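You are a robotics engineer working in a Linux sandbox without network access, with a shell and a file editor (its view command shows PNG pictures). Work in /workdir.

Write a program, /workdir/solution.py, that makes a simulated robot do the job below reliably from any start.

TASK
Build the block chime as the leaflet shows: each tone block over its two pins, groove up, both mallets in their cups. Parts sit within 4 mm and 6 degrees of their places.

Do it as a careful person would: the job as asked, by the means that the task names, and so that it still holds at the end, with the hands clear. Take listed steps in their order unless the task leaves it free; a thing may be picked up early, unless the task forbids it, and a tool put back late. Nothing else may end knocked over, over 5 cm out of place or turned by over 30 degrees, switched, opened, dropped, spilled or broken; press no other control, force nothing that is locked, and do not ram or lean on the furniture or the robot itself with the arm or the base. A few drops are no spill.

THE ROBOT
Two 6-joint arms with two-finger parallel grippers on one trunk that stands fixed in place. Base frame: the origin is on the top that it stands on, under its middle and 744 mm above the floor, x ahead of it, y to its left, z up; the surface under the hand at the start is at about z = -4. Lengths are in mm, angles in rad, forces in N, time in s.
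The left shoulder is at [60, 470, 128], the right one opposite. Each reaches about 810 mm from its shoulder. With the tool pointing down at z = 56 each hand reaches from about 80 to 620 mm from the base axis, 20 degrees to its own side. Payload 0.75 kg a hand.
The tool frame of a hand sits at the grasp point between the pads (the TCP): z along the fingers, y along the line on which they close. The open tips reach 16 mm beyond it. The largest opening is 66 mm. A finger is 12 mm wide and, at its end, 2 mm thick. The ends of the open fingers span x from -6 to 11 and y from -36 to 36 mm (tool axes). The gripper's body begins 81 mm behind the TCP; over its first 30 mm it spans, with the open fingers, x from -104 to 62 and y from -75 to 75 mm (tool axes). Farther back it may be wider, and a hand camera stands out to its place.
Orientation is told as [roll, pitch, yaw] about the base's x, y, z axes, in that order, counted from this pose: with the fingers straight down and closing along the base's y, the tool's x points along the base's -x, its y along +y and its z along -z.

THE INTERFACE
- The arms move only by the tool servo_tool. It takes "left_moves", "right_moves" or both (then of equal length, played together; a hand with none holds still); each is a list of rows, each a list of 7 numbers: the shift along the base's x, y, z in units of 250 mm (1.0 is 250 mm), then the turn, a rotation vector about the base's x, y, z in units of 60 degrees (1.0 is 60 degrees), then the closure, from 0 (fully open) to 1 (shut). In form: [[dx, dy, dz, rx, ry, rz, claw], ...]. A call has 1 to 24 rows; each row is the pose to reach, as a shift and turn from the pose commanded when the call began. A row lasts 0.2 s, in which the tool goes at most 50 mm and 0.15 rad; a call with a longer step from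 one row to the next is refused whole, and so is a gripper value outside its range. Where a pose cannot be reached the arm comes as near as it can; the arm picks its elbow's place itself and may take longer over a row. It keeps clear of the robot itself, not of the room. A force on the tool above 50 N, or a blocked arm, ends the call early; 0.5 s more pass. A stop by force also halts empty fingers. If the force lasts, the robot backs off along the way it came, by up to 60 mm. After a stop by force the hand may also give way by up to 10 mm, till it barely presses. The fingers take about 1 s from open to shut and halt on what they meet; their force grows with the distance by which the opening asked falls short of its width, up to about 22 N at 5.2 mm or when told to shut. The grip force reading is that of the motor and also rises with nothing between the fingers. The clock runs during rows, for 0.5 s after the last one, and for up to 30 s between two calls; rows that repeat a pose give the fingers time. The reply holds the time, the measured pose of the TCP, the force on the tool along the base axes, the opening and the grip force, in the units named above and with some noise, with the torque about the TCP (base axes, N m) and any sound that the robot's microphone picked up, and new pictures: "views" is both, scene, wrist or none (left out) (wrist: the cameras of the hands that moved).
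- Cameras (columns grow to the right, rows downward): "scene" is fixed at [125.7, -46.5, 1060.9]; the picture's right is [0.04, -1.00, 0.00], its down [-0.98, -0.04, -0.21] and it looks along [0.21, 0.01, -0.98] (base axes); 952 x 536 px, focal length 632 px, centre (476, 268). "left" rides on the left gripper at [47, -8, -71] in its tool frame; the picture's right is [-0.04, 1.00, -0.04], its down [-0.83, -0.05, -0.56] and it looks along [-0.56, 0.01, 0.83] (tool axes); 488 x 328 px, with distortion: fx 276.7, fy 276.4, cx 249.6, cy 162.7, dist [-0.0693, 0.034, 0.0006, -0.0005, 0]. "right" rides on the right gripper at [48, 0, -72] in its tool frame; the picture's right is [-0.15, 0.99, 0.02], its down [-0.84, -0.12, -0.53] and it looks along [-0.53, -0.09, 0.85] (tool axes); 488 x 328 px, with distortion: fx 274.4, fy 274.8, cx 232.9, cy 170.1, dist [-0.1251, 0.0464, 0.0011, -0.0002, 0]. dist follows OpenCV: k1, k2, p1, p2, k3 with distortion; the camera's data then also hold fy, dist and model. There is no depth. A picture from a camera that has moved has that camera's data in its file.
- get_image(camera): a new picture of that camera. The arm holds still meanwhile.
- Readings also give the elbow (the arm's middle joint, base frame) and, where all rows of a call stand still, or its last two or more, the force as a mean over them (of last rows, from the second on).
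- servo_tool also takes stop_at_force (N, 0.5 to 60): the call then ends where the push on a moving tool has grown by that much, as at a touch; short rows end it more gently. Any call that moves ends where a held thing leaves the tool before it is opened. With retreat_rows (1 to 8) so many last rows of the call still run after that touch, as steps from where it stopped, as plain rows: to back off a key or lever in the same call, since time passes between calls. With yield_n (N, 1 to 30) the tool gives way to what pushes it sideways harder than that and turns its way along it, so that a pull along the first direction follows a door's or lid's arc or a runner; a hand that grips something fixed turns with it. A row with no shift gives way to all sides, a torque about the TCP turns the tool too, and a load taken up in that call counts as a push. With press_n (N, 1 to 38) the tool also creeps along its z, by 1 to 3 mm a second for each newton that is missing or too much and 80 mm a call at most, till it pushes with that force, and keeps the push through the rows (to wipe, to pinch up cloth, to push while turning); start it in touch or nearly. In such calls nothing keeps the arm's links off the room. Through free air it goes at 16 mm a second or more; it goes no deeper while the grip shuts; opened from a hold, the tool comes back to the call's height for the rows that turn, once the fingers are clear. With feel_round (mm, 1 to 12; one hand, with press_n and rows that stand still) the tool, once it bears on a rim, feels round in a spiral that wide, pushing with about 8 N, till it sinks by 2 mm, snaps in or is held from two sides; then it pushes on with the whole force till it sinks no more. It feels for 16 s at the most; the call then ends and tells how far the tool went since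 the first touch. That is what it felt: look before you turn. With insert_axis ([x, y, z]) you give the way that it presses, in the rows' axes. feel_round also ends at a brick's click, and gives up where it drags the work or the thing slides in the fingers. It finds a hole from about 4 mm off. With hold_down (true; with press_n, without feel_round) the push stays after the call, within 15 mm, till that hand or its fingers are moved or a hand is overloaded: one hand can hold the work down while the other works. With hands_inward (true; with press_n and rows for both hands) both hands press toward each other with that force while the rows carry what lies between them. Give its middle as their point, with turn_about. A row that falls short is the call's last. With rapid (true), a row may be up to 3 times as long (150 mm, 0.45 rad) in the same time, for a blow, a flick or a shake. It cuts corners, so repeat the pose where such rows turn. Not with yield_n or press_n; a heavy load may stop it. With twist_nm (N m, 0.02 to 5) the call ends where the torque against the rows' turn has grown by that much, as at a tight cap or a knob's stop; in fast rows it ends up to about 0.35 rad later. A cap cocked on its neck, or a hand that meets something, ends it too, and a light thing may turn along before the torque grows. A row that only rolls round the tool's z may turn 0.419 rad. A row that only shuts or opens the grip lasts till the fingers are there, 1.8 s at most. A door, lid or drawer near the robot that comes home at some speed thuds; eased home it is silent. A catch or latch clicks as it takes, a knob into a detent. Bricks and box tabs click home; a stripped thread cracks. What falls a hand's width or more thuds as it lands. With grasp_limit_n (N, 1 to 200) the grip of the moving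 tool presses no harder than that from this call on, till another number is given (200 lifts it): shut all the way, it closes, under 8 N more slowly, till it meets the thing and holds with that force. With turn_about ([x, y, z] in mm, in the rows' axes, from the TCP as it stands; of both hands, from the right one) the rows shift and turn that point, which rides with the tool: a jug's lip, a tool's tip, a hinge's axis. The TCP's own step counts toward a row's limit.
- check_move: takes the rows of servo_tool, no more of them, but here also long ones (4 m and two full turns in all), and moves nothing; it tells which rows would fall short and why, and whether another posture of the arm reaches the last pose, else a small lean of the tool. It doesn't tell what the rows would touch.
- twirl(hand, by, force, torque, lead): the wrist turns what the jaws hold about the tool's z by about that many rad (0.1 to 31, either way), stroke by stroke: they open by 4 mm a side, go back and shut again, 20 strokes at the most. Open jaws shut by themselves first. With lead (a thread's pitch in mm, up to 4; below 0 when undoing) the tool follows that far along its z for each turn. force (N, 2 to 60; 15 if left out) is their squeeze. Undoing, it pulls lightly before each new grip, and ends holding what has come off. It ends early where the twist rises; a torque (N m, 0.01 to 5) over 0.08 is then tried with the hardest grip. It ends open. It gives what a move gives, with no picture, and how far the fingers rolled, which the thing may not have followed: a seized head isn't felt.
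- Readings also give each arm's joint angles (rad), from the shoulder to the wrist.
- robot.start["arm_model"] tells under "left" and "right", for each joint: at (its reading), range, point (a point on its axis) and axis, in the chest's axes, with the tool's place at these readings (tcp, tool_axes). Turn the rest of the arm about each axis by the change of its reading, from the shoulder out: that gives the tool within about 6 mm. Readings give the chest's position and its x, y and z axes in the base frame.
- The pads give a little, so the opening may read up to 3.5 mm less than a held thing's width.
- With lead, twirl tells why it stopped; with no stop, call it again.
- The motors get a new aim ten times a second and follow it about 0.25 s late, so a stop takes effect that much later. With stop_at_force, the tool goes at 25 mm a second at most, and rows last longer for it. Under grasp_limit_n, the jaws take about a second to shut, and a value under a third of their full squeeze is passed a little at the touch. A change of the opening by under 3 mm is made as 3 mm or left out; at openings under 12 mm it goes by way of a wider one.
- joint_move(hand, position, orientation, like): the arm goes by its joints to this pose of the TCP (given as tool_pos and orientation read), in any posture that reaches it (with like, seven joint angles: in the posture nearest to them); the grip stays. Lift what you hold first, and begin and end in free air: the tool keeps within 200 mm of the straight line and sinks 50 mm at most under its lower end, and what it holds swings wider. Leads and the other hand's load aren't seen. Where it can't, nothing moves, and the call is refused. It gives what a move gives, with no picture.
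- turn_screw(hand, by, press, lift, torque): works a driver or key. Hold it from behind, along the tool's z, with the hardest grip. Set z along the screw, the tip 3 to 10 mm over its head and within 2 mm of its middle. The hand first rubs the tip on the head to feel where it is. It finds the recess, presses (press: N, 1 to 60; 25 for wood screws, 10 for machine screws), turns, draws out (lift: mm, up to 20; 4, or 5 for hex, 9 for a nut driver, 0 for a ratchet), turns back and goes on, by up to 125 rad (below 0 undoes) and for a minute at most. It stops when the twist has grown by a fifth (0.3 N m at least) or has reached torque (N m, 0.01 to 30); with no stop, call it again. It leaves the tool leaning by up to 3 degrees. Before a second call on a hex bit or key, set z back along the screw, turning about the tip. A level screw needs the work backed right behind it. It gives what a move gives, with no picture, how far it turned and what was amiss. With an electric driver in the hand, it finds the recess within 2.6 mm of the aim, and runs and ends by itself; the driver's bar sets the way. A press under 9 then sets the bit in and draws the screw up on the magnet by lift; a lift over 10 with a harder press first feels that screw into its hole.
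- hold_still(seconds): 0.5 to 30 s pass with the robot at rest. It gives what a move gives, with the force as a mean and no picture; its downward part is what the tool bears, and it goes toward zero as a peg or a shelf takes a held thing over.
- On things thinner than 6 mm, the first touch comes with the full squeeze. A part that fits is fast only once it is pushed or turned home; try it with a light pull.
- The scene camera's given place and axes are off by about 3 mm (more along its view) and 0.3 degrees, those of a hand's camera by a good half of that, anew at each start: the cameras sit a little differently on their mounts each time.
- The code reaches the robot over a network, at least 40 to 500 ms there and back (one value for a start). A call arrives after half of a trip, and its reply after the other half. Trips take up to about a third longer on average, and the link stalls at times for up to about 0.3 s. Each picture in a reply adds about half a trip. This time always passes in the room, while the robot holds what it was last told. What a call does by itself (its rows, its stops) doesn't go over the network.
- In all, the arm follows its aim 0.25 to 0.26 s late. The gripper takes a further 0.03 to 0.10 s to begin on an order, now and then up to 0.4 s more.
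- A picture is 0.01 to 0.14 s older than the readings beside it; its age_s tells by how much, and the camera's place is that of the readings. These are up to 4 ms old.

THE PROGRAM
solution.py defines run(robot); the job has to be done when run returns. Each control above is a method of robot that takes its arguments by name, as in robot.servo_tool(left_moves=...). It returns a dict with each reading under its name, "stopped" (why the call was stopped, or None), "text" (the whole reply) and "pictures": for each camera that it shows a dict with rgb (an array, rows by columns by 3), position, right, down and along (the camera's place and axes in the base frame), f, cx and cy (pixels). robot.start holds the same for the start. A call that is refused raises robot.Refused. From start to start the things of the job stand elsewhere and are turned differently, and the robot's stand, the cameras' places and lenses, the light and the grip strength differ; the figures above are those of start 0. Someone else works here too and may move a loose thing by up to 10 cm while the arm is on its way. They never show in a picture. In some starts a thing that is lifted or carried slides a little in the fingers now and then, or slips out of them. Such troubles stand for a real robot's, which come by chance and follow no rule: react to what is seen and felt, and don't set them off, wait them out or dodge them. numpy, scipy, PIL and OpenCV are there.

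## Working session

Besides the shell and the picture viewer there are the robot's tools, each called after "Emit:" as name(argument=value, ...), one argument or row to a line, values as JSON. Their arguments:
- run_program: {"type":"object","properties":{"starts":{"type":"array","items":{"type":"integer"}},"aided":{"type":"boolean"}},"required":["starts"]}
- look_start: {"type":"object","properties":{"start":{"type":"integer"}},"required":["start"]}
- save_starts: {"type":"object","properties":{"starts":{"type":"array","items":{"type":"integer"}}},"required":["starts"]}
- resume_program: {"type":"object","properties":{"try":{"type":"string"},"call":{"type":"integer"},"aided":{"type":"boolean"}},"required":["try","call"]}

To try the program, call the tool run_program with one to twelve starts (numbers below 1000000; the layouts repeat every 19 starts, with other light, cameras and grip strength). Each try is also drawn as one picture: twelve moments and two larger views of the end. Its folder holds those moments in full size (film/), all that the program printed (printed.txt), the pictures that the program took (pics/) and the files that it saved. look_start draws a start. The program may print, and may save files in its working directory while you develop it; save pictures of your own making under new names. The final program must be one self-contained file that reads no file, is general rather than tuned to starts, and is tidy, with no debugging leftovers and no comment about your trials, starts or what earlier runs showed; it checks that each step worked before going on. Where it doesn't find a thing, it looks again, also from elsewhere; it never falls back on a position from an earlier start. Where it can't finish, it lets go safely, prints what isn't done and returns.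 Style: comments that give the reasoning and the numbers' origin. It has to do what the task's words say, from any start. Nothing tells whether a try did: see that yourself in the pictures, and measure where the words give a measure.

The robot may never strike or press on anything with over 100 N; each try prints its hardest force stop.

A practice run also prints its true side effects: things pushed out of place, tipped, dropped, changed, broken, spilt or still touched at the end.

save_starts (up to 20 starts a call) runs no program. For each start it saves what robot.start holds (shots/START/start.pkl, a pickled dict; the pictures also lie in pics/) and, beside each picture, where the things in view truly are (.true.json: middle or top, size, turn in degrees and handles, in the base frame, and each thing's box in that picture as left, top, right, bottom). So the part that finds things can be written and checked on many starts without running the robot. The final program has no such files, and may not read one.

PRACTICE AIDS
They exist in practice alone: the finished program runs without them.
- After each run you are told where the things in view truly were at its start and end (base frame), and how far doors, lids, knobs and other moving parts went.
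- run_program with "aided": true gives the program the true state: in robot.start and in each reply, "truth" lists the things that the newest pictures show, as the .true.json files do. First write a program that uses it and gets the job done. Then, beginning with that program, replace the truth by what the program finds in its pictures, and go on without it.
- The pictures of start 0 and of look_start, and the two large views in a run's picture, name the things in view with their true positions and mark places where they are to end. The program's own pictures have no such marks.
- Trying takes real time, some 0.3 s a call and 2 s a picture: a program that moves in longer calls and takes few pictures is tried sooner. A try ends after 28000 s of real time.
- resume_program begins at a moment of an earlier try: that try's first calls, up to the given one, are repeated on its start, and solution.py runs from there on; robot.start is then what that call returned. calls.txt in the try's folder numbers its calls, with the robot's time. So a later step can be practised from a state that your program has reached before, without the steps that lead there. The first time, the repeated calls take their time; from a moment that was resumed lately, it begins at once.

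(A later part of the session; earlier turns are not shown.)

```bash
cd /workdir && cat src/b_see.py
```

```text
# --------------------------------------------------------------------------- pictures

CELL = 2.5                                  # mm per cell of a top view
AREA = (-20, 720, -720, 420)                # x and y limits of what the two arms can work on


def finger(gap, side):
    """Cross-sections of a finger in the tool's frame: a wedge, 11 x 2 mm at its end."""
    return np.array([[(x, side * (gap / 2 + y), z) for x in xs for y in ys] for z, xs, ys in [
        (16, (-4, 7), (0, 2)), (-20, (-19, 17), (2, 15)), (-45, (-27, 25), (4, 26)),
        (-62, (-30, 30), (4, 42))]])


class Picture:
    """One picture, its lens, and the place of its camera as the robot gives it."""

    def __init__(self, camera, data):
        self.camera = camera
        self.rgb = np.asarray(data["rgb"], np.float32)
        left, _, right = np.linalg.svd(np.array([data["right"], data["down"], data["along"]]).T)
        self.pose = shift(*data["position"])
        self.pose[:3, :3] = left @ right
        self.focal = np.array([data["f"], data.get("fy", data["f"])])
        self.centre = np.array([data["cx"], data["cy"]]) - 0.5      # pixel middles are whole
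        self.distortion = data.get("dist", np.zeros(5))
        self.clear = np.zeros(self.rgb.shape[:2], np.uint8)         # where edges can be trusted
        self.clear[4:-4, 4:-4] = 1

    def project(self, points):
        """Pixels of points that are given in the camera's frame."""
        u, v = np.moveaxis(points[..., :2] / np.maximum(points[..., 2:], 1), -1, 0).clip(-9, 9)
        k1, k2, p1, p2, _ = self.distortion
        r2 = np.minimum(u * u + v * v, 2)
        radial = 1 + k1 * r2 + k2 * r2 * r2
        return self.centre + self.focal * np.stack([
            u * radial + 2 * p1 * u * v + p2 * (r2 + 2 * u * u),
            v * radial + 2 * p2 * u * v + p1 * (r2 + 2 * v * v)], -1)

    def shows(self, pixels):
        column, row = np.moveaxis(pixels.round().astype(int), -1, 0)
        height, width = self.clear.shape
        return self.clear[row.clip(0, height - 1), column.clip(0, width - 1)] > 0

    def sample(self, pixels):
        return cv2.remap(self.rgb, pixels.astype(np.float32), None, cv2.INTER_LINEAR,
                         borderMode=cv2.BORDER_REPLICATE)

    def red_at(self, point):
        patch = point + np.array([[(x, y, 0) for x in (-5, 0, 5)] for y in (-5, 0, 5)])
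        red, green, blue = np.median(self.sample(self.project(patch)), axis=(0, 1))
        return red > 1.7 * green and red > 1.4 * blue

    def mask_fingers(self, mount, gap):
        for side in (-1, 1):
            sections = self.project(apply(inv(mount), finger(gap, side))).astype(np.int32)
            for pair in zip(sections, sections[1:]):
                hull = cv2.convexHull(np.vstack(pair))
                cv2.fillConvexPoly(self.clear, hull, 0)
                cv2.polylines(self.clear, [hull], True, 0, 9)

    def find_edges(self, pixels, normals, contrast, radius):
        """How many pixels along its normal each expected edge really lies (nan: not found).
        `contrast` is the expected step in log colour, `radius` how far to search."""
        steps = np.arange(-np.ceil(radius.max()) - 3.5, np.ceil(radius.max()) + 3.6, 0.5)
        lines = pixels[:, None] + steps[:, None] * normals[:, None]
        tangents = normals[:, None, ::-1] * (-1, 1)
        profile = np.mean([self.sample(lines + aside * tangents) for aside in (-0.8, 0, 0.8)], 0)
        steps = steps[4:-4]

        # Hue counts for more than brightness, so that shadows make poor matches.
        weights = contrast - 0.75 * contrast.mean(1, keepdims=True)
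        weights /= (weights * contrast).sum(1, keepdims=True)
        logs = np.log(profile + 10)
        match = ((logs[:, 8:] - logs[:, :-8]) * weights[:, None]).sum(2)

        # The cameras' tone curve drags blurred edges to their dark side; this power undoes it.
        light = 255 * (profile / 255) ** 1.5
        slope = norm(light[:, 6:-2] + light[:, 5:-3] - light[:, 3:-5] - light[:, 2:-6], axis=2) / 2
        peak = (slope >= np.roll(slope, 1, 1)) & (slope > np.roll(slope, -1, 1)) & (slope > 4)
        distance = abs(steps) / radius[:, None]
        usable = peak & (match > 0.18) & (distance <= 1) & self.shows(lines[:, 4:-4])
        best = (usable * np.minimum(match, 0.8) * (1 - distance / 2)).argmax(1)
        best = best.clip(2, len(steps) - 3)
        before, at, after = (slope[np.arange(len(best)), best + k] for k in (-2, 0, 2))
        fraction = (before - after) / np.minimum(2 * (before - 2 * at + after), -1e-6)
        return np.where(usable.any(1), steps[best] + fraction.clip(-0.5, 0.5), np.nan)

    def top_view(self, camera, height):
        """The level plane at that height, as log colours; columns along x, rows along y.
        Also which cells are in sight, and the place of the first cell."""
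        x, y = np.meshgrid(np.arange(*AREA[:2], CELL), np.arange(*AREA[2:], CELL))
        pixels = self.project(apply(inv(camera), np.dstack([x, y, np.full_like(x, height)])))
        shown = self.shows(pixels)
        left, top, width, depth = cv2.boundingRect(shown.astype(np.uint8))
        crop = np.s_[top:top + max(depth, 1), left:left + max(width, 1)]
        corner = np.array([x[top, left], y[top, left]])
        return np.log(self.sample(pixels[crop]) + 20), shown[crop], corner


def likely_places(picture, camera, part, lie, scale, count=5):
    """The poses at which the picture looks most like the part, lying as in the pose `lie`
    but anywhere on the table, by normalised correlation with a drawing of it from above."""
    middle, half = np.multiply(part.boxes[0], scale)
    face_height = apply(lie, middle)[2] + (0 if part in MALLETS else abs(lie[2, :3]) @ half)
    view, shown, corner = picture.top_view(camera, face_height)
    if not shown.any():
        return []
    view -= np.median(view[shown], axis=0)
    view[~shown] = 0

    # The drawing has a rim of table round it and is made three times too fine, then shrunk.
    extent = np.max([abs(lie[:3, :3]) @ (np.abs(c) + h) for c, h in part.boxes], 0) * scale + 8
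    columns, rows = 2 * np.ceil(extent[:2] / CELL).astype(int) + 1
    x, y = np.meshgrid(*[(np.arange(3 * n) - (3 * n - 1) / 2) * CELL / 3 for n in (columns, rows)])
    shape = Shape(apply(inv(lie), (0, 0, 5000)) / scale, lie[2, :3])
    part.draw(shape)
    ground = apply(inv(lie), np.c_[x.ravel(), y.ravel(), np.full(x.size, face_height)]) / scale
    palette = PALETTE.astype(np.float32)
    palette[GROOVE] = getattr(part, "colour", 0)
    drawing = palette[shape.cast(ground - shape.eye)[1]].reshape(*x.shape, 3)
    drawing = np.log(cv2.resize(drawing, (columns, rows), interpolation=cv2.INTER_AREA) + 20)

    size = int(max(norm(shown.shape), columns, rows)) + 2
    middle = (np.array(shown.shape[::-1]) - 1) / 2
    speckle = np.random.default_rng(0).normal(0, 0.04, (size, size, 3)).astype(np.float32)
    symmetric = abs(drawing - drawing[::-1, ::-1]).mean() < 0.01
    peaks = []
    for degrees in [0] if columns == rows else range(0, 180 if symmetric else 360, 5):
        warp = cv2.getRotationMatrix2D(tuple(middle), degrees, 1)
        warp[:, 2] += size / 2 - middle
        # The speckle keeps faint patterns on plain ground from scoring high.
        scores = cv2.matchTemplate(cv2.warpAffine(view, warp, (size, size)) + speckle, drawing,
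                                   cv2.TM_CCOEFF_NORMED)
        for _ in range(count):
            _, score, _, at = cv2.minMaxLoc(scores)
            cv2.circle(scores, at, 10, -1, -1)
            cell = cv2.invertAffineTransform(warp) @ (at[0] + columns // 2, at[1] + rows // 2, 1)
            peaks.append((score, shift(*corner + cell * CELL) @ turn(z=degrees * DEG) @ lie))
    places = []
    for score, pose in sorted(peaks, key=lambda peak: -peak[0]):
        apart = [offset(pose, other) for other in places]
        if score > 0.3 and all(norm(d[:3]) > 25 or norm(d[3:]) > 0.5 for d in apart):
            places.append(pose)
            DBG.ncc[pose.tobytes()] = score  #DBG
        if len(places) == count:
            break
    return places


def find_leaflets(picture, camera):
    """Boxes round the leaflets that lean at the back of the tables: white sheets about
    420 x 325 mm at 55 degrees, found by the step in brightness along their borders."""
    slant = turn(y=-55 * DEG)
    along = np.linspace(0.05, 0.95, 10)
    border = np.array([(0, t - 0.5, 0) for t in along]
                      + [(0.55 * t, side / 2, 0) for side in (-1, 1) for t in along])
    inward = np.array([(9, 0, 0)] * 10 + [(0, 9, 0)] * 10 + [(0, -9, 0)] * 10)
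    feet = np.array(list(itertools.product(range(440, 660, 8), range(-1100, 800, 8), [0])))
    found = []
    for width, yaw in itertools.product(range(380, 480, 16), np.arange(-9, 10, 3) * DEG):
        sheet = turn(z=yaw) @ slant
        inner, outer = (picture.project(apply(inv(camera), feet[:, None] + apply(sheet, points)))
                        for points in (border * width + inward, border * width - inward))
        step = np.log((picture.sample(inner).min(2) + 10) / (picture.sample(outer).min(2) + 10))
        scores = (step.clip(-0.1, 0.5) * (picture.shows(inner) & picture.shows(outer))).mean(1)
        found += [(scores[i], shift(*feet[i]) @ sheet, width) for i in np.flatnonzero(scores > 0.22)]
    boxes = []
    for score, sheet, width in sorted(found, key=lambda entry: -entry[0]):
        half = np.array([0.39 * width, width / 2 + 5, 40])
        pose = sheet @ shift(half[0], 0, -half[2])
        if all(abs(pose[1, 3] - other[1, 3]) > 480 for other, _ in boxes):
            boxes.append((pose, half))
            DBG.log('leaflet', round(score, 2), sheet[:2, 3], width)  #DBG
    return boxes


# ------------------------------------------------------------------------ the estimate

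def spread(mm, degrees):
    """Standard deviations of a pose; each argument is one number or one for each axis."""
    return np.r_[np.ones(3) * mm, np.ones(3) * degrees * DEG]


class World:
    """A Kalman filter over the kit's scale, the table's height, the errors of the cameras
    and arms, and the poses of the parts."""

    def __init__(self):
        self.value, self.rows, self.cov = {}, {}, np.zeros((0, 0))
        self.known = []         # the parts whose place is known
        self.arms = {}
        self.set("scale", np.ones(1), [0.05])
        self.set("stand", np.array([0.0, 0.0, 4.0]), [0.1, 0.1, 6])
        self.set("scene", np.eye(4), spread((4, 4, 10), 0.4))
        for part in PARTS:
            self.set(part, np.eye(4), np.ones(6))
        self.shake()

    @property
    def scale(self):
        return self.value["scale"][0]

    def set(self, key, value, sigma):
        """Begin a quantity afresh, unrelated to all others."""
        if key not in self.rows:
            self.rows[key] = len(self.cov) + np.arange(len(sigma))
            self.cov = np.pad(self.cov, (0, len(sigma)))
        rows = self.rows[key]
        self.value[key] = value
        self.cov[rows, :] = self.cov[:, rows] = 0
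        self.loosen(key, sigma)

    def loosen(self, key, sigma):
        self.cov[self.rows[key], self.rows[key]] += np.square(sigma)

    def loosen_together(self, parts, mm, degrees):
        """These parts may have slid over the table as one piece."""
        motion = np.zeros((len(self.cov), 3))
        for part in parts:
            x, y = self.value[part][:2, 3] - self.value[parts[0]][:2, 3]
            motion[self.rows[part][[0, 1, 5]]] = [(1, 0, -y), (0, 1, x), (0, 0, 1)]
        motion *= (mm, mm, degrees * DEG)
        self.cov += motion @ motion.T

    def shake(self):
        """Allow each picture a small error of its own: what the model of an arm leaves out."""
        self.set("shake", np.eye(4), spread(0.2, 0.05))

    def suppose(self, picture, part, pose, sigma, tool=None):
        """Enter a part at a pose that was worked out from this picture's camera, and so shares
        the camera's errors.  If a tool holds it, `sigma` is along that tool's axes; if not,
        its height is known, and the errors slide it along the line of sight."""
        self.set(part, pose, sigma)
        rows, mixing, shared = self.rows[part], np.eye(len(self.cov)), self.camera_slopes(picture)
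        sight = pose[:3, 3] - self.camera(picture)[:3, 3]
        shared[:3] += np.cross(shared[3:].T, sight).T
        if tool is None:
            rise = -shared[2]
            rise[self.rows["scale"]] += pose[2, 3] / self.scale
            shared[:3] += np.outer(sight / min(sight[2], -20), rise)
            shared[3:5] = 0
        else:
            mixing[np.ix_(rows, rows)] = np.kron(np.eye(2), tool[:3, :3])
        mixing[rows] += shared
        self.cov = mixing @ self.cov @ mixing.T
        if part not in self.known:
            self.known.append(part)

    def forget(self, part):
        if part in self.known:
            self.known.remove(part)

    def stepped(self, step, keys):
        """The values after a step in the filter's coordinates."""
        value = dict(self.value)
        for key in keys:
            old, change = value[key], step[self.rows[key]]
            value[key] = nudge(old, change) if old.ndim == 2 else old + change
        return value

    def camera(self, picture, value=None):
        """Where the picture was really taken from."""
        value = value or self.value
        if picture.camera == "scene":
            return shift(*value["stand"]) @ picture.pose @ value["scene"] @ value["shake"]
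        return self.arms[picture.camera].camera(picture.pose, value) @ value["shake"]

    def camera_slopes(self, picture):
        """How the camera's pose changes with each of the filter's coordinates."""
        keys = ["scene"] if picture.camera == "scene" else self.arms[picture.camera].keys
        here, slopes = self.camera(picture), np.zeros((6, len(self.cov)))
        for key in keys + ["stand", "shake"]:
            for row in self.rows[key]:
                value = self.stepped(1e-3 * (np.arange(len(self.cov)) == row), [key])
                slopes[:, row] = offset(self.camera(picture, value), here) / 1e-3
        return slopes

    def expected_edges(self, picture, value, parts):
        """The edge points of these parts that the picture should show: the index of the part,
        the point in its frame, whether its edge runs across the part, whether that edge is
        a bold one, its pixel, the edge's normal there and the step in colour across it."""
        scale, from_world = value["scale"][0], inv(self.camera(picture, value))
        drawn, found = [], []
        for part in self.known:
            pose = from_world @ value[part]
            shape = Shape(inv(pose)[:3, 3] / scale, value[part][2, :3])
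            part.draw(shape)
            edges = np.vstack(shape.edges)
            points = apply(pose, edges[:, :3] * scale)
            pixels = picture.project(points)
            shown = picture.shows(pixels)
            if shown.any():
                drawn.append((shape, pose, pixels.min(0) - 40, pixels.max(0) + 40))
            if part in parts:
                ahead = picture.project(points + 0.1 * edges[:, 3:] @ pose[:3, :3].T) - pixels
                found.append(np.c_[np.full(len(edges), parts.index(part)), edges[:, :4], points,
                                   pixels, ahead[:, 1], -ahead[:, 0]][shown])
        owner, local, along, points, pixels, normals = np.split(np.vstack(found), [1, 4, 5, 8, 10], 1)
        normals = normals / (norm(normals, axis=1, keepdims=True) + 1e-12)

        # One ray at the edge tells whether it is hidden, two on each side what colours meet.
        aside = np.c_[normals / picture.focal, np.zeros(len(points))] * points[:, 2:]
        rays = points + np.array([0, -2, -0.7, 0.7, 2])[:, None, None] * aside
        nearest, seen = np.full(rays.shape[:2], np.inf), np.full(rays.shape[:2], TABLE)
        for shape, pose, low, high in drawn:
            near = ((pixels > low) & (pixels < high)).all(1)
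            depth, material = shape.cast(rays[:, near].reshape(-1, 3) @ pose[:3, :3] / scale)
            closer = depth.reshape(5, -1) < nearest[:, near]
            seen[:, near] = np.where(closer, material.reshape(5, -1), seen[:, near])
            nearest[:, near] = np.minimum(depth.reshape(5, -1), nearest[:, near])
        keep = (((1 - nearest[0]) * norm(points, axis=1) < 1)
                & (seen[1] == seen[2]) & (seen[2] != seen[3]) & (seen[3] == seen[4]))
        contrast = np.log((PALETTE[seen[3]] + 10) / (PALETTE[seen[2]] + 10))
        bold = ~np.isin(seen[2:4], (DOWEL, PIN)).any(0)
        return [column[keep] for column in (owner[:, 0].astype(int), local, abs(along[:, 0]) < 0.7,
                                            bold, pixels, normals, contrast)]

    def edge_slopes(self, picture, value, camera_slopes, parts, owner, local, normals):
        """The edge points' pixels, and how far along its normal each moves with each of the
        filter's coordinates."""
        camera, scale = self.camera(picture, value), value["scale"][0]
        poses = np.array([value[part] for part in parts])[owner]
        arms = np.einsum("nij,nj->ni", poses[:, :3, :3], local * scale)
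        sight = arms + poses[:, :3, 3] - camera[:3, 3]
        points = sight @ camera[:3, :3]
        across = normals * picture.focal / points[:, 2:]
        gradient = np.c_[across, -(across * points[:, :2]).sum(1) / points[:, 2]] @ camera[:3, :3].T
        slopes = -np.c_[gradient, np.cross(sight, gradient)] @ camera_slopes
        columns = np.array([self.rows[part] for part in parts])[owner]
        np.put_along_axis(slopes, columns, np.c_[gradient, np.cross(arms, gradient)], 1)
        slopes[:, self.rows["scale"][0]] = (gradient * arms).sum(1) / scale
        return picture.project(points), slopes

    def match(self, picture, parts, step=None):
        """Fit the estimate to the edges of these parts, without taking the result over.

        Edges are first sought as far off as the uncertainty allows, then ever closer.
        Gives the step to the new values, their covariance and a Sighting for each part."""
        step = np.zeros(len(self.cov)) if step is None else step
        prior, camera_slopes = inv(self.cov), self.camera_slopes(picture)
        value = self.stepped(step, self.rows)
        for narrowing in 0.6 ** np.arange(7):
            owner, local, across, bold, pixels, normals, contrast = self.expected_edges(
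                picture, value, parts)
            if not len(owner):
                return 0 * step, self.cov, {part: Sighting(owner, owner) for part in parts}
            geometry = camera_slopes, parts, owner, local, normals
            slopes = self.edge_slopes(picture, value, *geometry)[1]
            doubt = np.sqrt((slopes @ self.cov * slopes).sum(1))
            radius = np.maximum(2.5, narrowing * np.minimum(2.5 * doubt + 2, 30))
            shifts = picture.find_edges(pixels, normals, contrast, radius)
            found = ~np.isnan(shifts)
            edges = pixels + np.nan_to_num(shifts)[:, None] * normals
            for tightening in (2, 3, 4, 5):
                pixels, slopes = self.edge_slopes(picture, value, *geometry)
                miss = ((edges - pixels) * normals).sum(1)
                width = radius / tightening
                # An edge is found to 0.1 px, but neighbours share their errors: count 0.7 px.
                weighted = slopes.T * (found / (1 + (miss / width) ** 2) ** 2 / (2 * width ** 2))
                information = prior + weighted @ slopes
                step = np.linalg.solve(information, weighted @ (miss + slopes @ step))
                value = self.stepped(step, self.rows)
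            if radius.max() <= 2.5 and narrowing < 1:
                break
        agrees, cov = found & (abs(miss) < 0.8), inv(information)
        DBG.edges = pixels, edges, found, agrees, owner, local, miss, normals  #DBG
        inner = np.array([part.ends_from for part in parts])[owner]
        end = across * np.sign(local[:, 0]) * (abs(local[:, 0]) > inner)
        return step, (cov + cov.T) / 2, {
            part: Sighting(agrees[bold & (owner == i)], end[bold & (owner == i)])
            for i, part in enumerate(parts)}

    def observe(self, picture, chime):
        """Learn from the parts that the picture shows where they are expected; gives a
        Sighting for each.  `chime` lists the base and the parts that sit on it."""
        def hits(fit):
            return sum(sighting.hits for sighting in fit[2].values())

        parts = list(self.known)
        if not parts:
            return {}
        result = self.match(picture, parts)
        if picture.camera != "scene":
            # A wrist not yet measured may point further off than edges are sought.
            rows = self.rows[picture.camera, "joints"][3:5]
            if self.cov[rows, rows].max() > (1.5 * DEG) ** 2:
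                for guess in itertools.product((-4 * DEG, 4 * DEG), repeat=2):
                    step = np.zeros(len(self.cov))
                    step[rows] = guess
                    result = max(result, self.match(picture, parts, step), key=hits)
        if any(result[2][part].count >= 15 and result[2][part].worst < 0.6 for part in chime):
            firm = self.cov.copy()
            self.loosen_together(chime, 4, 1.5)     # it may have been pushed a little
            pushed = self.match(picture, parts)
            if hits(pushed) > 1.05 * hits(result) + 28:     # more than one shadowed edge gives
                DBG.log('   pushed', hits(result), hits(pushed), pushed[0][self.rows[BASE]] / spread(1, 1))  #DBG
                result = pushed
            else:
                self.cov = firm
        step, cov, sightings = result
        fitting = [part for part in parts if sightings[part].fits]
        if any(sighting.confirmed for sighting in sightings.values()):
            if any(sighting.count and not sighting.fits for sighting in sightings.values()):
                step, cov, again = self.match(picture, fitting, step)
                sightings.update(again)
            self.value, self.cov = self.stepped(step, self.rows), cov
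        return sightings

    def search(self, picture, part, guesses, along=()):
        """Take over the guess at a part's pose that the picture bears out best.  Each guess is
        a pose and its uncertainty; the parts `along` would have moved with it.  Gives whether
        the part was found and, if not, the places that would be worth a better look."""
        before, best, best_share, leads = (self.value, self.cov, self.known), None, 0.6, []
        taken = [self.value[other][:3, 3] for other in self.known
                 if other is not part and other not in along]
        for pose, sigma in guesses:
            self.value, self.cov, self.known = (state.copy() for state in before)
            if along:
                motion = pose @ inv(self.value[part])
                self.value.update({other: motion @ self.value[other] for other in (part, *along)})
                self.loosen_together([part, *along], sigma[0], sigma[5] / DEG)
            else:
                self.suppose(picture, part, pose, sigma)
            step, cov, sightings = self.match(picture, [part, *along])
            value, sighting = self.stepped(step, self.rows), sightings[part]
            DBG.cand(part, pose, value, sighting)  #DBG
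            place = value[part][:3, 3]
            share = min(sighting.worst, sightings.get(BASE, sighting).worst)
            if (share <= best_share or not sighting.confirmed
                    or any(norm(place - other) < 18 for other in taken)):
                continue
            if part in MALLETS:                 # round things abound: the ball must also be red
                if picture.red_at(apply(inv(self.camera(picture, value)), place)):
                    best, best_share = (value, cov, self.known), share
            elif len(sighting.shares) == 2:     # both ends are in sight
                best, best_share = (value, cov, self.known), share
            elif share > 0.8:
                leads.append(place[:2])
            if best_share > 0.8:
                break
        self.value, self.cov, self.known = best or before
        return (True, []) if best else (False, leads)


class Sighting:
    """How well a picture bears out the bold edges expected of one part.  A bar slid along
    itself, or one of another length, still fits at its long sides, so the edges that run
    across it are also judged on their own, for each `end` (-1 or 1) of it."""

    def __init__(self, agrees, end):
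        self.count, self.hits = len(agrees), int(agrees.sum())
        self.share = self.hits / max(self.count, 1)
        self.shares = [agrees[end == side].mean() for side in (-1, 1) if (end == side).sum() >= 5]
        self.worst = min([self.share] + self.shares)
        self.fits = self.worst >= 0.45
        self.confirmed = self.fits and self.hits >= 15
        self.refuted = self.worst < 0.35 and self.count >= 20


def usual_lie(part, scale):
    """How a part waits to be used, and how sure that is: flat on the table, or a mallet
    upright in its holder, whose floor is 5 mm thick."""
    if isinstance(part, Mallet):
        return shift(z=(STICK_LENGTH + 5) * scale), spread((4, 4, 1.5), (2, 2, 1))
    return np.eye(4), spread((4, 4, 0.3), (0.1, 0.1, 3))
```

```bash
cd /workdir && cat src/c_arm.py
```

```text
# ---------------------------------------------------------------------------- the arms

FULL_OPENING = 66.0
FINGERTIP = 16.0        # beyond the tool's origin
# Friction: a first guess at how far a command must lead each joint before it moves, shoulder
# to wrist.  The second joint's grows with its load; this is with the wrist 500 mm out.
PLAY = np.array([1.2, 14.0, 6.0, 2.0, 2.5, 1.0]) * 1e-3
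# The joints' ranges less a margin, in the angles of Arm.tool_at; the elbow stays a little bent.
LOWEST = np.array([-2.95, -1.5, 0.3, -2.95, 0.3, -2.95])
HIGHEST = np.array([2.95, 1.38, 2.85, 2.95, 2.15, 2.95])


class Arm:
    """One arm.  Its methods take and give the tool's real pose: the readings, corrected by
    the offsets of the joints and of the shoulder that the filter has learnt."""

    def __init__(self, robot, side, world):
        self.robot, self.side, self.world = robot, side, world
        model, chest = robot.start["arm_model"][side], np.array(robot.start["chest position"])
        self.shoulder, elbow, wrist = np.array(model["point"])[[1, 3, 5]] + chest
        tool = shift(*model["tcp"] + chest)
        tool[:3, :3] = np.array(model["tool_axes"]).T
        self.links = norm(elbow - self.shoulder), norm(wrist - elbow), norm(tool[:3, 3] - wrist)
        self.reading = self.joints_for(tool)
        self.command = self.tool_at(self.reading)
        self.given_mount = inv(self.command) @ Picture(side, robot.start["pictures"][side]).pose

        self.keys = [(side, "joints"), (side, "shoulder"), (side, "mount")]
        world.set(self.keys[0], np.zeros(6), np.array([1, 1, 1, 3, 3, 3]) * DEG)
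        world.set(self.keys[1], np.zeros(3), [3, 3, 3])
        world.set(self.keys[2], self.given_mount, spread(2.5, 0.2))
        world.arms[side] = self

        self.play, self.heading = PLAY, np.zeros(6)     # heading: each joint's last direction
        self.gap = self.opening = FULL_OPENING      # as read, and as asked for
        self.part = self.hold = None                # what it holds, and its pose in the tool
        self.source = None                          # the pose from which that was taken
        self.calibrated = False

    def tool_at(self, joints):
        upper, fore, hand = self.links
        return (shift(*self.shoulder) @ turn(z=joints[0]) @ turn(y=joints[1]) @ shift(z=upper)
                @ turn(y=joints[2]) @ shift(z=fore)
                @ turn(z=joints[3]) @ turn(y=joints[4]) @ turn(z=joints[5]) @ shift(z=hand))

    def joints_for(self, tool):
        """The inverse of tool_at, elbow up.  Out of reach, the elbow comes out straight."""
        upper, fore, hand = self.links
        wrist = tool[:3, 3] - hand * tool[:3, 2] - self.shoulder
        elbow = np.arccos(np.clip((wrist @ wrist - upper**2 - fore**2) / (2 * upper * fore), -1, 1))
        lift = (np.arctan2(norm(wrist[:2]), wrist[2])
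                - np.arctan2(fore * np.sin(elbow), upper + fore * np.cos(elbow)))
        rest = (turn(z=bearing(wrist)) @ turn(y=lift + elbow)).T @ tool
        return np.array([bearing(wrist), lift, elbow, bearing(rest[:, 2]),
                         np.arccos(np.clip(rest[2, 2], -1, 1)), np.arctan2(rest[2, 1], -rest[2, 0])])

    def pose(self, reading=None, value=None):
        value = value or self.world.value
        joints = (self.reading if reading is None else reading) + value[self.side, "joints"]
        return shift(*value["stand"] + value[self.side, "shoulder"]) @ self.tool_at(joints)

    def reading_for(self, pose):
        value = self.world.value
        moved = shift(*-value["stand"] - value[self.side, "shoulder"]) @ pose
        return self.joints_for(moved) - value[self.side, "joints"]

    def camera(self, given, value):
        reading = self.joints_for(given @ inv(self.given_mount))
        return self.pose(reading, value) @ value[self.side, "mount"]

    def reaches(self, pose):
        joints = self.reading_for(pose)
        return bool(((joints > LOWEST) & (joints < HIGHEST)).all())

    def drawn_in(self, pose, bend=0.22):
        """The pose, moved level towards the shoulder till the elbow is bent by so much."""
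        inward = self.shoulder[:2] - pose[:2, 3]
        for _ in range(150):
            if self.reading_for(pose)[2] > bend:
                break
            pose = shift(*3 * inward / norm(inward)) @ pose
        return pose

    def swing(self, start, goal):
        """Poses from start to goal, a row apart.  They go round the shoulder and count the
        tool's yaw from the arm, so the wrist never winds through its stop."""
        def polar(pose):
            reach = pose[:3, 3] - self.shoulder
            local = turn(z=-bearing(reach)) @ pose @ DOWN
            tilt = tilt_to(local[:3, 2])
            return np.r_[bearing(reach), norm(reach[:2]), reach[2], tilt[:2],
                         bearing((turn(*-tilt) @ local)[:, 0])]

        a, b = polar(start), polar(goal)
        change = abs(b - a)
        length = norm([change[0] * max(a[1], b[1]), *change[1:3]])
        angle = abs((b - a)[[0, 5]].sum()) + norm(change[3:5])
        count = int(max(length / 26, angle / 0.1)) + 1      # well inside a row's limits
        return [shift(*self.shoulder) @ turn(z=p[0]) @ shift(p[1], 0, p[2]) @ turn(*p[3:5])
                @ turn(z=p[5]) @ DOWN for p in np.linspace(a, b, count + 1)[1:]]

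    def rows(self, commands):
        units = np.repeat([250, 60 * DEG], 3)
        return {self.side + "_moves": [
            (offset(pose, self.command) / units).tolist() + [float(1 - self.opening / FULL_OPENING)]
            for pose in commands]}

    def send(self, commands):
        steps = [self.command]
        for pose in commands:
            last, step = steps[-1], offset(pose, steps[-1])
            count = int(max(norm(step[:3]) / 48, norm(step[3:]) / 0.145)) + 1
            steps += [nudge(last, step * (i + 1) / count) for i in range(count)]
        for first in range(1, len(steps), 24):
            batch = steps[first:first + 24]
            reply = self.robot.servo_tool(**self.rows(batch))
            roll, pitch, yaw = reply[self.side + "_orientation"]
            tool = (shift(*reply[self.side + "_tool_pos"])
                    @ turn(z=yaw) @ turn(y=pitch) @ turn(x=roll) @ DOWN)
            self.reading, self.gap = self.joints_for(tool), reply[self.side + "_finger_gap"]
            self.command = batch[-1]
            self.force = np.array(reply[self.side + "_wrist_force"])  #DBG
            if reply["stopped"]:
                self.command, self.heading = tool, np.zeros(6)
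                raise Setback(f"the {self.side} arm stopped: {reply['stopped']}")

    def follow(self, path, touching=False):
        """Move through these real poses, each joint commanded ahead by its play.  What the arm
        then falls short by in free air is sag, which the next moves make up for."""
        commands, start, came = [], self.reading, self.heading
        at, load = start, np.ones(6)
        for pose in path:
            aim = self.reading_for(pose)
            self.heading = np.where(abs(aim - at) > 7e-4, np.sign(aim - at), self.heading)
            load[1] = np.sin(aim[1:3].cumsum()) @ self.links[:2] / 500
            commands.append(self.tool_at(aim + self.play * load * self.heading))
            at = aim
        self.send(commands + commands[-1:])     # the extra row lets it come to rest
        DBG.moves.append((self.side, touching, start, at, 0, self.heading, self.reading, DBG.ncall, self.joints_for(commands[-1]), self.play))  #DBG
        if not touching:
            sag = offset(self.tool_at(at), self.tool_at(self.reading))
            self.command = nudge(self.command, -0.7 * sag.clip(-spread(20, 3), spread(20, 3)))
            turned_back = (self.heading - came) / 2 * (abs(at - start).max() < 0.12)
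            lag = (at - self.reading).clip(-0.02, 0.02) * turned_back
            self.play = (self.play + 0.1 * lag).clip(0.3 * PLAY, 2.5 * PLAY)

    def move(self, goal, touching=False):
        """A short, direct move.  Gives what is left of it."""
        self.follow(self.swing(self.pose(), goal), touching)
        DBG.log('    move', 'T' if touching else '', DBG.P(goal @ DOWN), 'left', offset(goal, self.pose()) / spread(1, 1), 'F', self.force)  #DBG
        return offset(goal, self.pose())

    def grip(self, opening):
        self.opening = min(opening, FULL_OPENING)
        self.send([self.command] * 2)

    def spread_fingers(self):
        """Let an empty hand open wide during its next move, for its camera's sake."""
        if not self.part:
            self.opening = FULL_OPENING

    def grips(self, part):
        """The pads give, so the gap reads up to 3.5 mm less than the width."""
        return -5 < self.gap - 2 * part.half[1] * self.world.scale < 3

    def allows(self, goal):
        """Whether the robot would take the tool there without fouling itself."""
        above = self.drawn_in(shift(z=200 - goal[2, 3]) @ goal)
        path = self.swing(self.pose(), above)
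        path = [self.drawn_in(pose) for pose in path[::len(path) // 12 + 1]] + [above, goal]
        reply = self.robot.check_move(**self.rows(self.tool_at(self.reading_for(p)) for p in path))
        DBG.log('   check', reply['text'][:300])  #DBG
        return "would fall short" not in reply["text"]

    def picture(self):
        picture = Picture(self.side, self.robot.get_image(camera=self.side)["pictures"][self.side])
        picture.mask_fingers(self.world.value[self.side, "mount"], self.gap)
        self.reading = self.joints_for(picture.pose @ inv(self.given_mount))
        # The errors change a little with posture and load, so the offsets may drift.
        self.world.loosen((self.side, "joints"), np.full(6, 0.01 * DEG))
        self.world.loosen((self.side, "shoulder"), np.full(3, 0.05))
        return picture


# -------------------------------------------------------------------------- clearances

def skin(middle, half, spacing=12):
    """Points on the surface of a box."""
    grid = np.array(list(itertools.product(
        *[np.linspace(-1, 1, int(2 * h / spacing) + 2) for h in half])))
    return middle + grid[abs(grid).max(1) == 1] * half


# The gripper behind its fingers, in the tool's frame: slide, motor, front and rear camera.
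GRIPPER = np.vstack([skin((0, 0, -80), (30, 75, 18)), skin((-4, 0, -150), (32, 38, 53)),
                     skin((-70, 0, -117), (38, 23, 23)), skin((54, 0, -80), (14, 15, 16))])


def finger_points(gap):
    """Points on both fingers, as cross-sections from the tip upwards."""
    sections = np.hstack([finger(gap, side) for side in (-1, 1)])
    sections = np.hstack([sections, sections[:, [0, 1, 4, 5]] * (0, 1, 1)])
    return np.vstack([np.linspace(a, b, 4, endpoint=False) for a, b in zip(sections, sections[1:])])


def clearance(points, boxes, limit=30.0):
    """The least distance of any point from any box; negative inside one."""
    least = limit
    low, high = points.min(0) - limit, points.max(0) + limit
    for pose, half in boxes:
        extent = abs(pose[:3, :3]) @ half
        if ((pose[:3, 3] + extent > low) & (pose[:3, 3] - extent < high)).all():
            beyond = abs((points - pose[:3, 3]) @ pose[:3, :3]) - half
            least = min(least, (norm(beyond.clip(0), axis=1) + beyond.max(1).clip(None, 0)).min())
    return least
```

```bash
cd /workdir && sed -n 1,330p src/d_job.py
```

```text
# ----------------------------------------------------------------------------- the job

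CRUISE = 200.0      # height of an empty hand on long ways: over the mallets (155 mm at most)
CARRY = 75.0        # height of a carried part's foot: just over the pins of the built chime

MOST_SETBACKS = 14

Plan = namedtuple("Plan", "cost arm part grasp opening goal")
NO_PLAN = Plan(np.inf, *[None] * 5)


class Builder:
    def __init__(self, robot):
        self.robot, self.world = robot, World()
        self.arms = [Arm(robot, side, self.world) for side in ("right", "left")]
        self.robot_boxes = [(shift(z=40), np.array([55, 55, 40])),      # the mast and its foot
                            (shift(z=300), np.array([30, 30, 300]))]
        self.robot_boxes += [(shift(*arm.shoulder[:2], 80), np.array([50, 50, 80]))
                             for arm in self.arms]
        self.leaflets = []
        self.doubted = set()        # parts that their latest picture did not bear out

    # ---- where things belong

    def point(self, part, x, y, z):
        return apply(self.world.value[part], np.array([x, y, z]) * self.world.scale)

    def seats(self, part):
        """The poses in which such a part is in place."""
        if isinstance(part, Rail):
            return [spanning(*[self.point(BASE, *c, BOARD_TOP) for c in pair]) for pair in DOWELS]
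        if isinstance(part, Mallet):
            return [shift(*self.point(BASE, *c, BOARD_TOP + STICK_LENGTH)) for c in CUPS]
        # The rails have play on their dowels, so a block goes by where their pins really are.
        pins = [self.point(rail, *c, FELT_TOP) for rail in RAILS for c in PINS
                if rail in self.world.known]
        ends = [self.point(BASE, 40 * part.index - 115, y, BOARD_TOP + FELT_TOP)
                for y in part.feet[:, 0]]
        return [spanning(*[next((pin for pin in pins if norm(pin - end) < 5), end) for end in ends])]

    def sits_in(self, part, seat):
        """Whether the part was last seen there, well within the task's 4 mm and 6 degrees."""
        if part not in self.world.known:
            return False
        pose, feet = self.world.value[part], part.feet * self.world.scale
        if isinstance(part, Mallet):    # a ball that stays over the cup has its stick in it
            miss = offset(pose, seat)
            return norm(miss[:2]) < 11 and abs(miss[2]) < 5
        miss = min(norm(apply(pose, feet) - apply(seat, feet[::way]), axis=1).max()
                   for way in (1, -1))
        return miss < 3 and pose[2, 2] > np.cos(6 * DEG)

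    def chime(self):
        """The base and the parts that sit in their places on it."""
        if BASE not in self.world.known:
            return []
        return [BASE] + [part for part in PARTS[1:]
                         if any(self.sits_in(part, seat) for seat in self.seats(part))]

    def open_places(self):
        """The places still to fill, in the leaflet's order: the parts that would do, and the
        number of the seat.  Of two like seats the far one comes first, to work back from it."""
        places, chime = [], self.chime()
        for group in [RAILS] + [[block] for block in BLOCKS] + [MALLETS]:
            seats = self.seats(group[0])
            for i in np.argsort([-norm(seat[:3, 3] - self.arms[0].shoulder) for seat in seats]):
                if not any(self.sits_in(part, seats[i]) for part in group):
                    places.append(([part for part in group if part not in chime], i))
        return places

    # ---- moving about

    def boxes(self, parts):
        scale = self.world.scale
        return [(self.world.value[part] @ shift(*np.multiply(middle, scale)),
                 np.multiply(half, scale)) for part in parts for middle, half in part.boxes]

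    def obstacles(self, but=None):
        others = [part for part in self.world.known if part is not but]
        return self.robot_boxes + self.leaflets + self.boxes(others)

    def hull(self, arm):
        """Points on the hand and on what it holds, in the tool's frame."""
        points = [GRIPPER, *finger_points(max(arm.gap, arm.opening))]
        if arm.part:
            points += [apply(arm.hold, skin(*box) * self.world.scale) for box in arm.part.boxes]
        return np.vstack(points)

    def travel(self, arm, goal):
        """Go to a pose by the lowest and shortest way that keeps clear of everything known."""
        start, hull, boxes = arm.pose(), self.hull(arm), self.obstacles(arm.part)
        ends = [(pose[:3, 3], clearance(apply(pose, hull), boxes)) for pose in (start, goal)]

        def spare_room(path):
            # 12 mm are wanted, or less close to an end that is itself in a tight spot.
            return min(clearance(apply(pose, hull), boxes)
                       - min([12] + [room - 1 + 0.05 * norm(pose[:2, 3] - at[:2]) for at, room in ends])
                       for pose in path)

        def routes():
            floor = max(start[2, 3], goal[2, 3])
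            if norm(offset(goal, start)[:2]) < 120:
                yield [goal]
            else:
                hanging = goal[2, 3] - apply(goal, hull)[:, 2].min()
                floor = max(floor, CARRY + hanging if arm.part else CRUISE)
            for rise, detour in itertools.product((0, 25, 60, 100, 150), (0, -50, 50, -100, 100)):
                up, over = (arm.drawn_in(shift(z=floor + rise - pose[2, 3]) @ pose)
                            for pose in (start, goal))
                crossing = arm.swing(up, over)
                middle = [shift(x=detour) @ crossing[len(crossing) // 2]] if detour else []
                yield [up, *middle, over, goal]

        best = None
        for corners in routes():
            path = []
            for a, b in zip([start] + corners, corners):    # a pause keeps each corner square
                path += [arm.drawn_in(pose) for pose in arm.swing(a, b) + [b]]
            room = spare_room(path)
            if best is None or room > best[0] + 1:
                best = room, path
                DBG.route = len(corners), corners[0][2, 3]  #DBG
            if room >= 0:
                break
        DBG.log('  travel', arm.side, DBG.P(goal @ DOWN), 'room', best[0], 'ends', ends[0][1], ends[1][1], *DBG.route)  #DBG
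        arm.follow(best[1])

    def stand_off(self, arm, pose, back, up):
        """Go above and behind a tool pose, from where the camera sees what is at that pose."""
        hull, boxes = self.hull(arm), self.obstacles(arm.part)
        behind = pose[:2, 0] / norm(pose[:2, 0])
        options = [arm.drawn_in(shift(*behind * back * share, up + rise) @ pose, 0.45)
                   for rise in (0, 30, 60, 100) for share in (1, 0.5, 0)]
        self.travel(arm, max(options, key=lambda option: (
            arm.reaches(option), clearance(apply(option, hull), boxes, 14))))

    def park(self, arm):
        """High up on the arm's own side, out of the other arm's way and the scene camera's."""
        spot = shift(330, 500, 280) if arm.side == "left" else shift(280, -680, 280) @ turn(z=-0.7)
        if norm(offset(spot @ DOWN, arm.pose())[:3]) > 30:
            arm.spread_fingers()
            self.travel(arm, spot @ DOWN)

    def make_way_for(self, arm):
        self.park(self.arms[1 - self.arms.index(arm)])

    # ---- looking

    def look(self, arm):
        """Take a picture with a hand and learn from it, also how its load sits in the fingers.
        Gives the picture and the parts that it bears out."""
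        world, picture = self.world, arm.picture()
        world.shake()
        DBG.snap(self)  #DBG
        if arm.part:
            self.find_in_hand(arm, picture)
        chime = [part for part in self.chime() if part is not arm.part]
        sightings = world.observe(picture, chime)
        if arm.part:
            DBG.old = arm.hold  #DBG
            arm.hold = (world.value[arm.side, "mount"] @ inv(world.camera(picture))
                        @ world.value[arm.part])
        DBG.look(self, arm, picture, sightings)  #DBG
        seen = {part for part, sighting in sightings.items() if sighting.confirmed}
        # Far, slanting views are too poor to cast doubt on anything.
        near = {part: sighting for part, sighting in sightings.items()
                if norm(offset(world.value[part], world.camera(picture))[:3]) < 420}
        self.doubted |= {part for part, sighting in near.items() if sighting.refuted}
        if sum(0.4 * near[part].count - near[part].hits for part in chime if part in near) > 2:
            self.doubted.add(BASE)
        self.doubted -= seen
        if BLOCKS[0] in chime:      # the rails are in shadow then, but the blocks vouch for them
            self.doubted -= set(RAILS)
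        return picture, seen

    def find_in_hand(self, arm, picture):
        """The pads fix the load sideways, but it may slide or swivel between them, and a bar
        that is held askew may turn flat to them."""
        world, part, tool = self.world, arm.part, arm.pose()
        sigma = spread((3, 1, 3), 2 if part in MALLETS else (0.5 + 30 * abs(arm.hold[1, 2]), 2, 1))
        slides = itertools.product((0, -12, 12), (0, 8), np.array([0, -8, 8, -18, 18]) * DEG)
        for x, z, swivel in sorted(slides, key=np.count_nonzero):
            world.suppose(picture, part, tool @ shift(x, 0, z) @ turn(y=swivel) @ arm.hold,
                          sigma, tool)
            sighting = world.match(picture, [part])[2][part]
            if sighting.confirmed and sighting.share > 0.6:
                return
            DBG.log('   in hand?', x, z, swivel, DBG.S(sighting))  #DBG
        world.suppose(picture, part, tool @ arm.hold, sigma, tool)
        raise Setback(f"the {part.name} is not seen in the fingers")

    def scene(self):
        """Take a picture with the scene camera and learn from it."""
        picture = Picture("scene", self.robot.get_image(camera="scene")["pictures"]["scene"])
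        self.world.shake()
        DBG.watch(self, picture)  #DBG
        self.world.observe(picture, self.chime())
        return picture

    def overview(self):
        """A scene picture, with the empty hands out of the way."""
        for arm in self.arms:
            if not arm.part:
                self.park(arm)
        return self.scene()

    def missing(self, parts):
        return [part for part in parts if part in self.doubted or part not in self.world.known]

    def guesses(self, picture, part):
        """Where the picture may show a part: near its last place, or wherever it looks like it."""
        world = self.world
        if part in world.known and picture.camera != "scene":
            yield world.value[part], spread((6, 6, 3), 2)
        lie, sigma = usual_lie(part, world.scale)
        for pose in likely_places(picture, world.camera(picture), part, lie, world.scale):
            yield pose, sigma

    def seek(self, picture, parts):
        """Search a picture for those of the parts that are not where they were thought to be.
        Gives the places where it shows something like them, but not all of it."""
        world, chime, leads = self.world, self.chime(), []
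        if BASE in self.missing(parts) and len(chime) > 1:
            # The board is partly covered, so go by the bar that was put on last.
            top = [part for part in chime if part not in MALLETS][-1]
            places = likely_places(picture, world.camera(picture), top,
                                   shift(z=world.value[top][2, 3]), world.scale)
            guesses = [(pose @ turn(z=way), spread(4, 3))
                       for pose in [world.value[top]] + places for way in (0, np.pi)]
            found, leads = world.search(picture, top, guesses, [p for p in chime if p is not top])
            if found:
                self.doubted -= set(chime)
        for part in self.missing(parts):
            found, places = world.search(picture, part, self.guesses(picture, part))
            leads += places
            if found:
                self.doubted.discard(part)
        return leads

    def gaze(self, arm, spot, yaw=0.0, lean=(0.0, 0.0)):
        """Look at a spot of the table.  The yaw counts from the arm's direction; a spot near
        the shoulder is looked at more from the side."""
        self.make_way_for(arm)
        arm.spread_fingers()
        for more in (0, 1, -1, 2, -2):
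            view = (shift(*spot[:2]) @ turn(z=bearing(spot[:2] - arm.shoulder[:2]) + yaw + more)
                    @ shift(-80) @ turn(*lean) @ shift(z=215) @ DOWN)
            if norm(view[:2, 3] - arm.shoulder[:2]) > 170 and abs(yaw + more) < 2.2:
                break
        self.stand_off(arm, view, 0, 0)
        return self.look(arm)[0]

    def calibrate(self, arm, part):
        """Views of one part from several sides show how far the arm's readings are off."""
        if not arm.calibrated:
            for yaw, lean in [(0, (0, 0)), (-1.1, (0.3, 0)), (0, (0, -0.3)), (1.1, (-0.3, 0))]:
                self.seek(self.gaze(arm, self.world.value[part][:2, 3], yaw, lean), [part])
            arm.calibrated = True

    def survey(self, parts):
        """Find those of the parts that are missing: where they were last seen, with the scene
        camera, and at last with the hands' cameras all over the table."""
        world, visited = self.world, []

        def search_round(*spots):
            spots = list(spots)
            while spots and self.missing(parts):
                spot = np.array(spots.pop())
                visits = sum(norm(spot - other) < 50 for other in visited)
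                arm = self.arms[int(norm(spot - self.arms[0].shoulder[:2]) > 620 and spot[1] > 0)]
                if visits < 2:
                    visited.append(spot)
                    if not self.missing([BASE]):
                        self.calibrate(arm, BASE)
                    spots += self.seek(self.gaze(arm, spot, 1.2 * visits), parts)

        for part in parts:
            if part in self.doubted:
                search_round(*[world.value[part][:2, 3]] * 2)
        for part in self.doubted - set(self.chime()):
            world.forget(part)
        if self.missing(parts):
            search_round(*self.seek(self.overview(), parts))
        for y, x in itertools.product((-300, -470, -130, 40, 210), (330, 500, 170)):
            search_round((x, y))
            if self.missing(parts):     # the arm may have hidden it from the scene camera before
                self.seek(self.scene(), parts)

    # ---- planning

    def grasps(self, part):
        """Ways to take a part: the cost, and the tool's pose in the part's frame.  Leaning and
        rolling add reach, and like a grip off the middle they get round tall neighbours."""
        if isinstance(part, Mallet):
            for yaw, lean, roll in itertools.product(range(0, 360, 30), (0, -10, 10),
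                                                     (0, -15, 15, -30, 30)):
                yield ((abs(lean) + abs(roll)) / 8,
                       turn(z=yaw * DEG) @ turn(x=roll * DEG) @ turn(y=lean * DEG)
                       @ DOWN @ shift(-1, 0, -4 - abs(roll) / 8))
            return
        half = part.half * self.world.scale
        # Leaning far forward, the camera would lose sight of a block's far hole.
        leans = (0, -10, 10, -18, 18, 25) if isinstance(part, Rail) else (0, -10, 8, -18, -26)
        for way, lean, along, roll in itertools.product(
                (0, np.pi), leans, (0, -0.34, 0.34, -0.68, 0.68), (0, -8, 8, -16, 16)):
            tips = 4 + abs(lean) / 10 + abs(roll) / 5       # their height over the bar's underside
            yield (abs(lean) / 8 + 10 * abs(along) + abs(roll) / 2,
                   shift(z=half[2]) @ turn(x=roll * DEG) @ turn(z=way)
                   @ shift(along * half[0], 0, tips - half[2])
                   @ turn(y=lean * DEG) @ DOWN @ shift(z=-FINGERTIP))

    def awkwardness(self, arm, tool, gap, lift, boxes):
        """The cost of working at a tool pose; infinite where the hand cannot."""
        raised = shift(z=lift) @ tool
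        if not (arm.reaches(tool) and arm.reaches(raised)):
            return np.inf
        fingers = apply(tool, finger_points(gap))
        body = clearance(np.vstack([apply(tool, GRIPPER), *fingers[4:]]), boxes, 15)
        tips = clearance(np.vstack(fingers[:4]), boxes, 3)
        joints = arm.reading_for(raised)
        return (np.inf if body < 3 else (15 - body) / 2 + 2 * (3 - tips)
                + 8 * max(0, 0.55 - joints[2]) + 0.2 * abs(joints[5]))

    def plan(self, arms, part, pose, goal):
        """The cheapest Plan for taking a part from a pose to a goal; NO_PLAN if there is none."""
        scale, boxes = self.world.scale, self.obstacles(part)
        width, lift = 2 * part.half[1] * scale, part.depth * scale + 10
        turns = range(0, 360, 20 if isinstance(part, Mallet) else 180)
        goals = [goal @ turn(z=angle * DEG) for angle in turns]
        best = NO_PLAN
```

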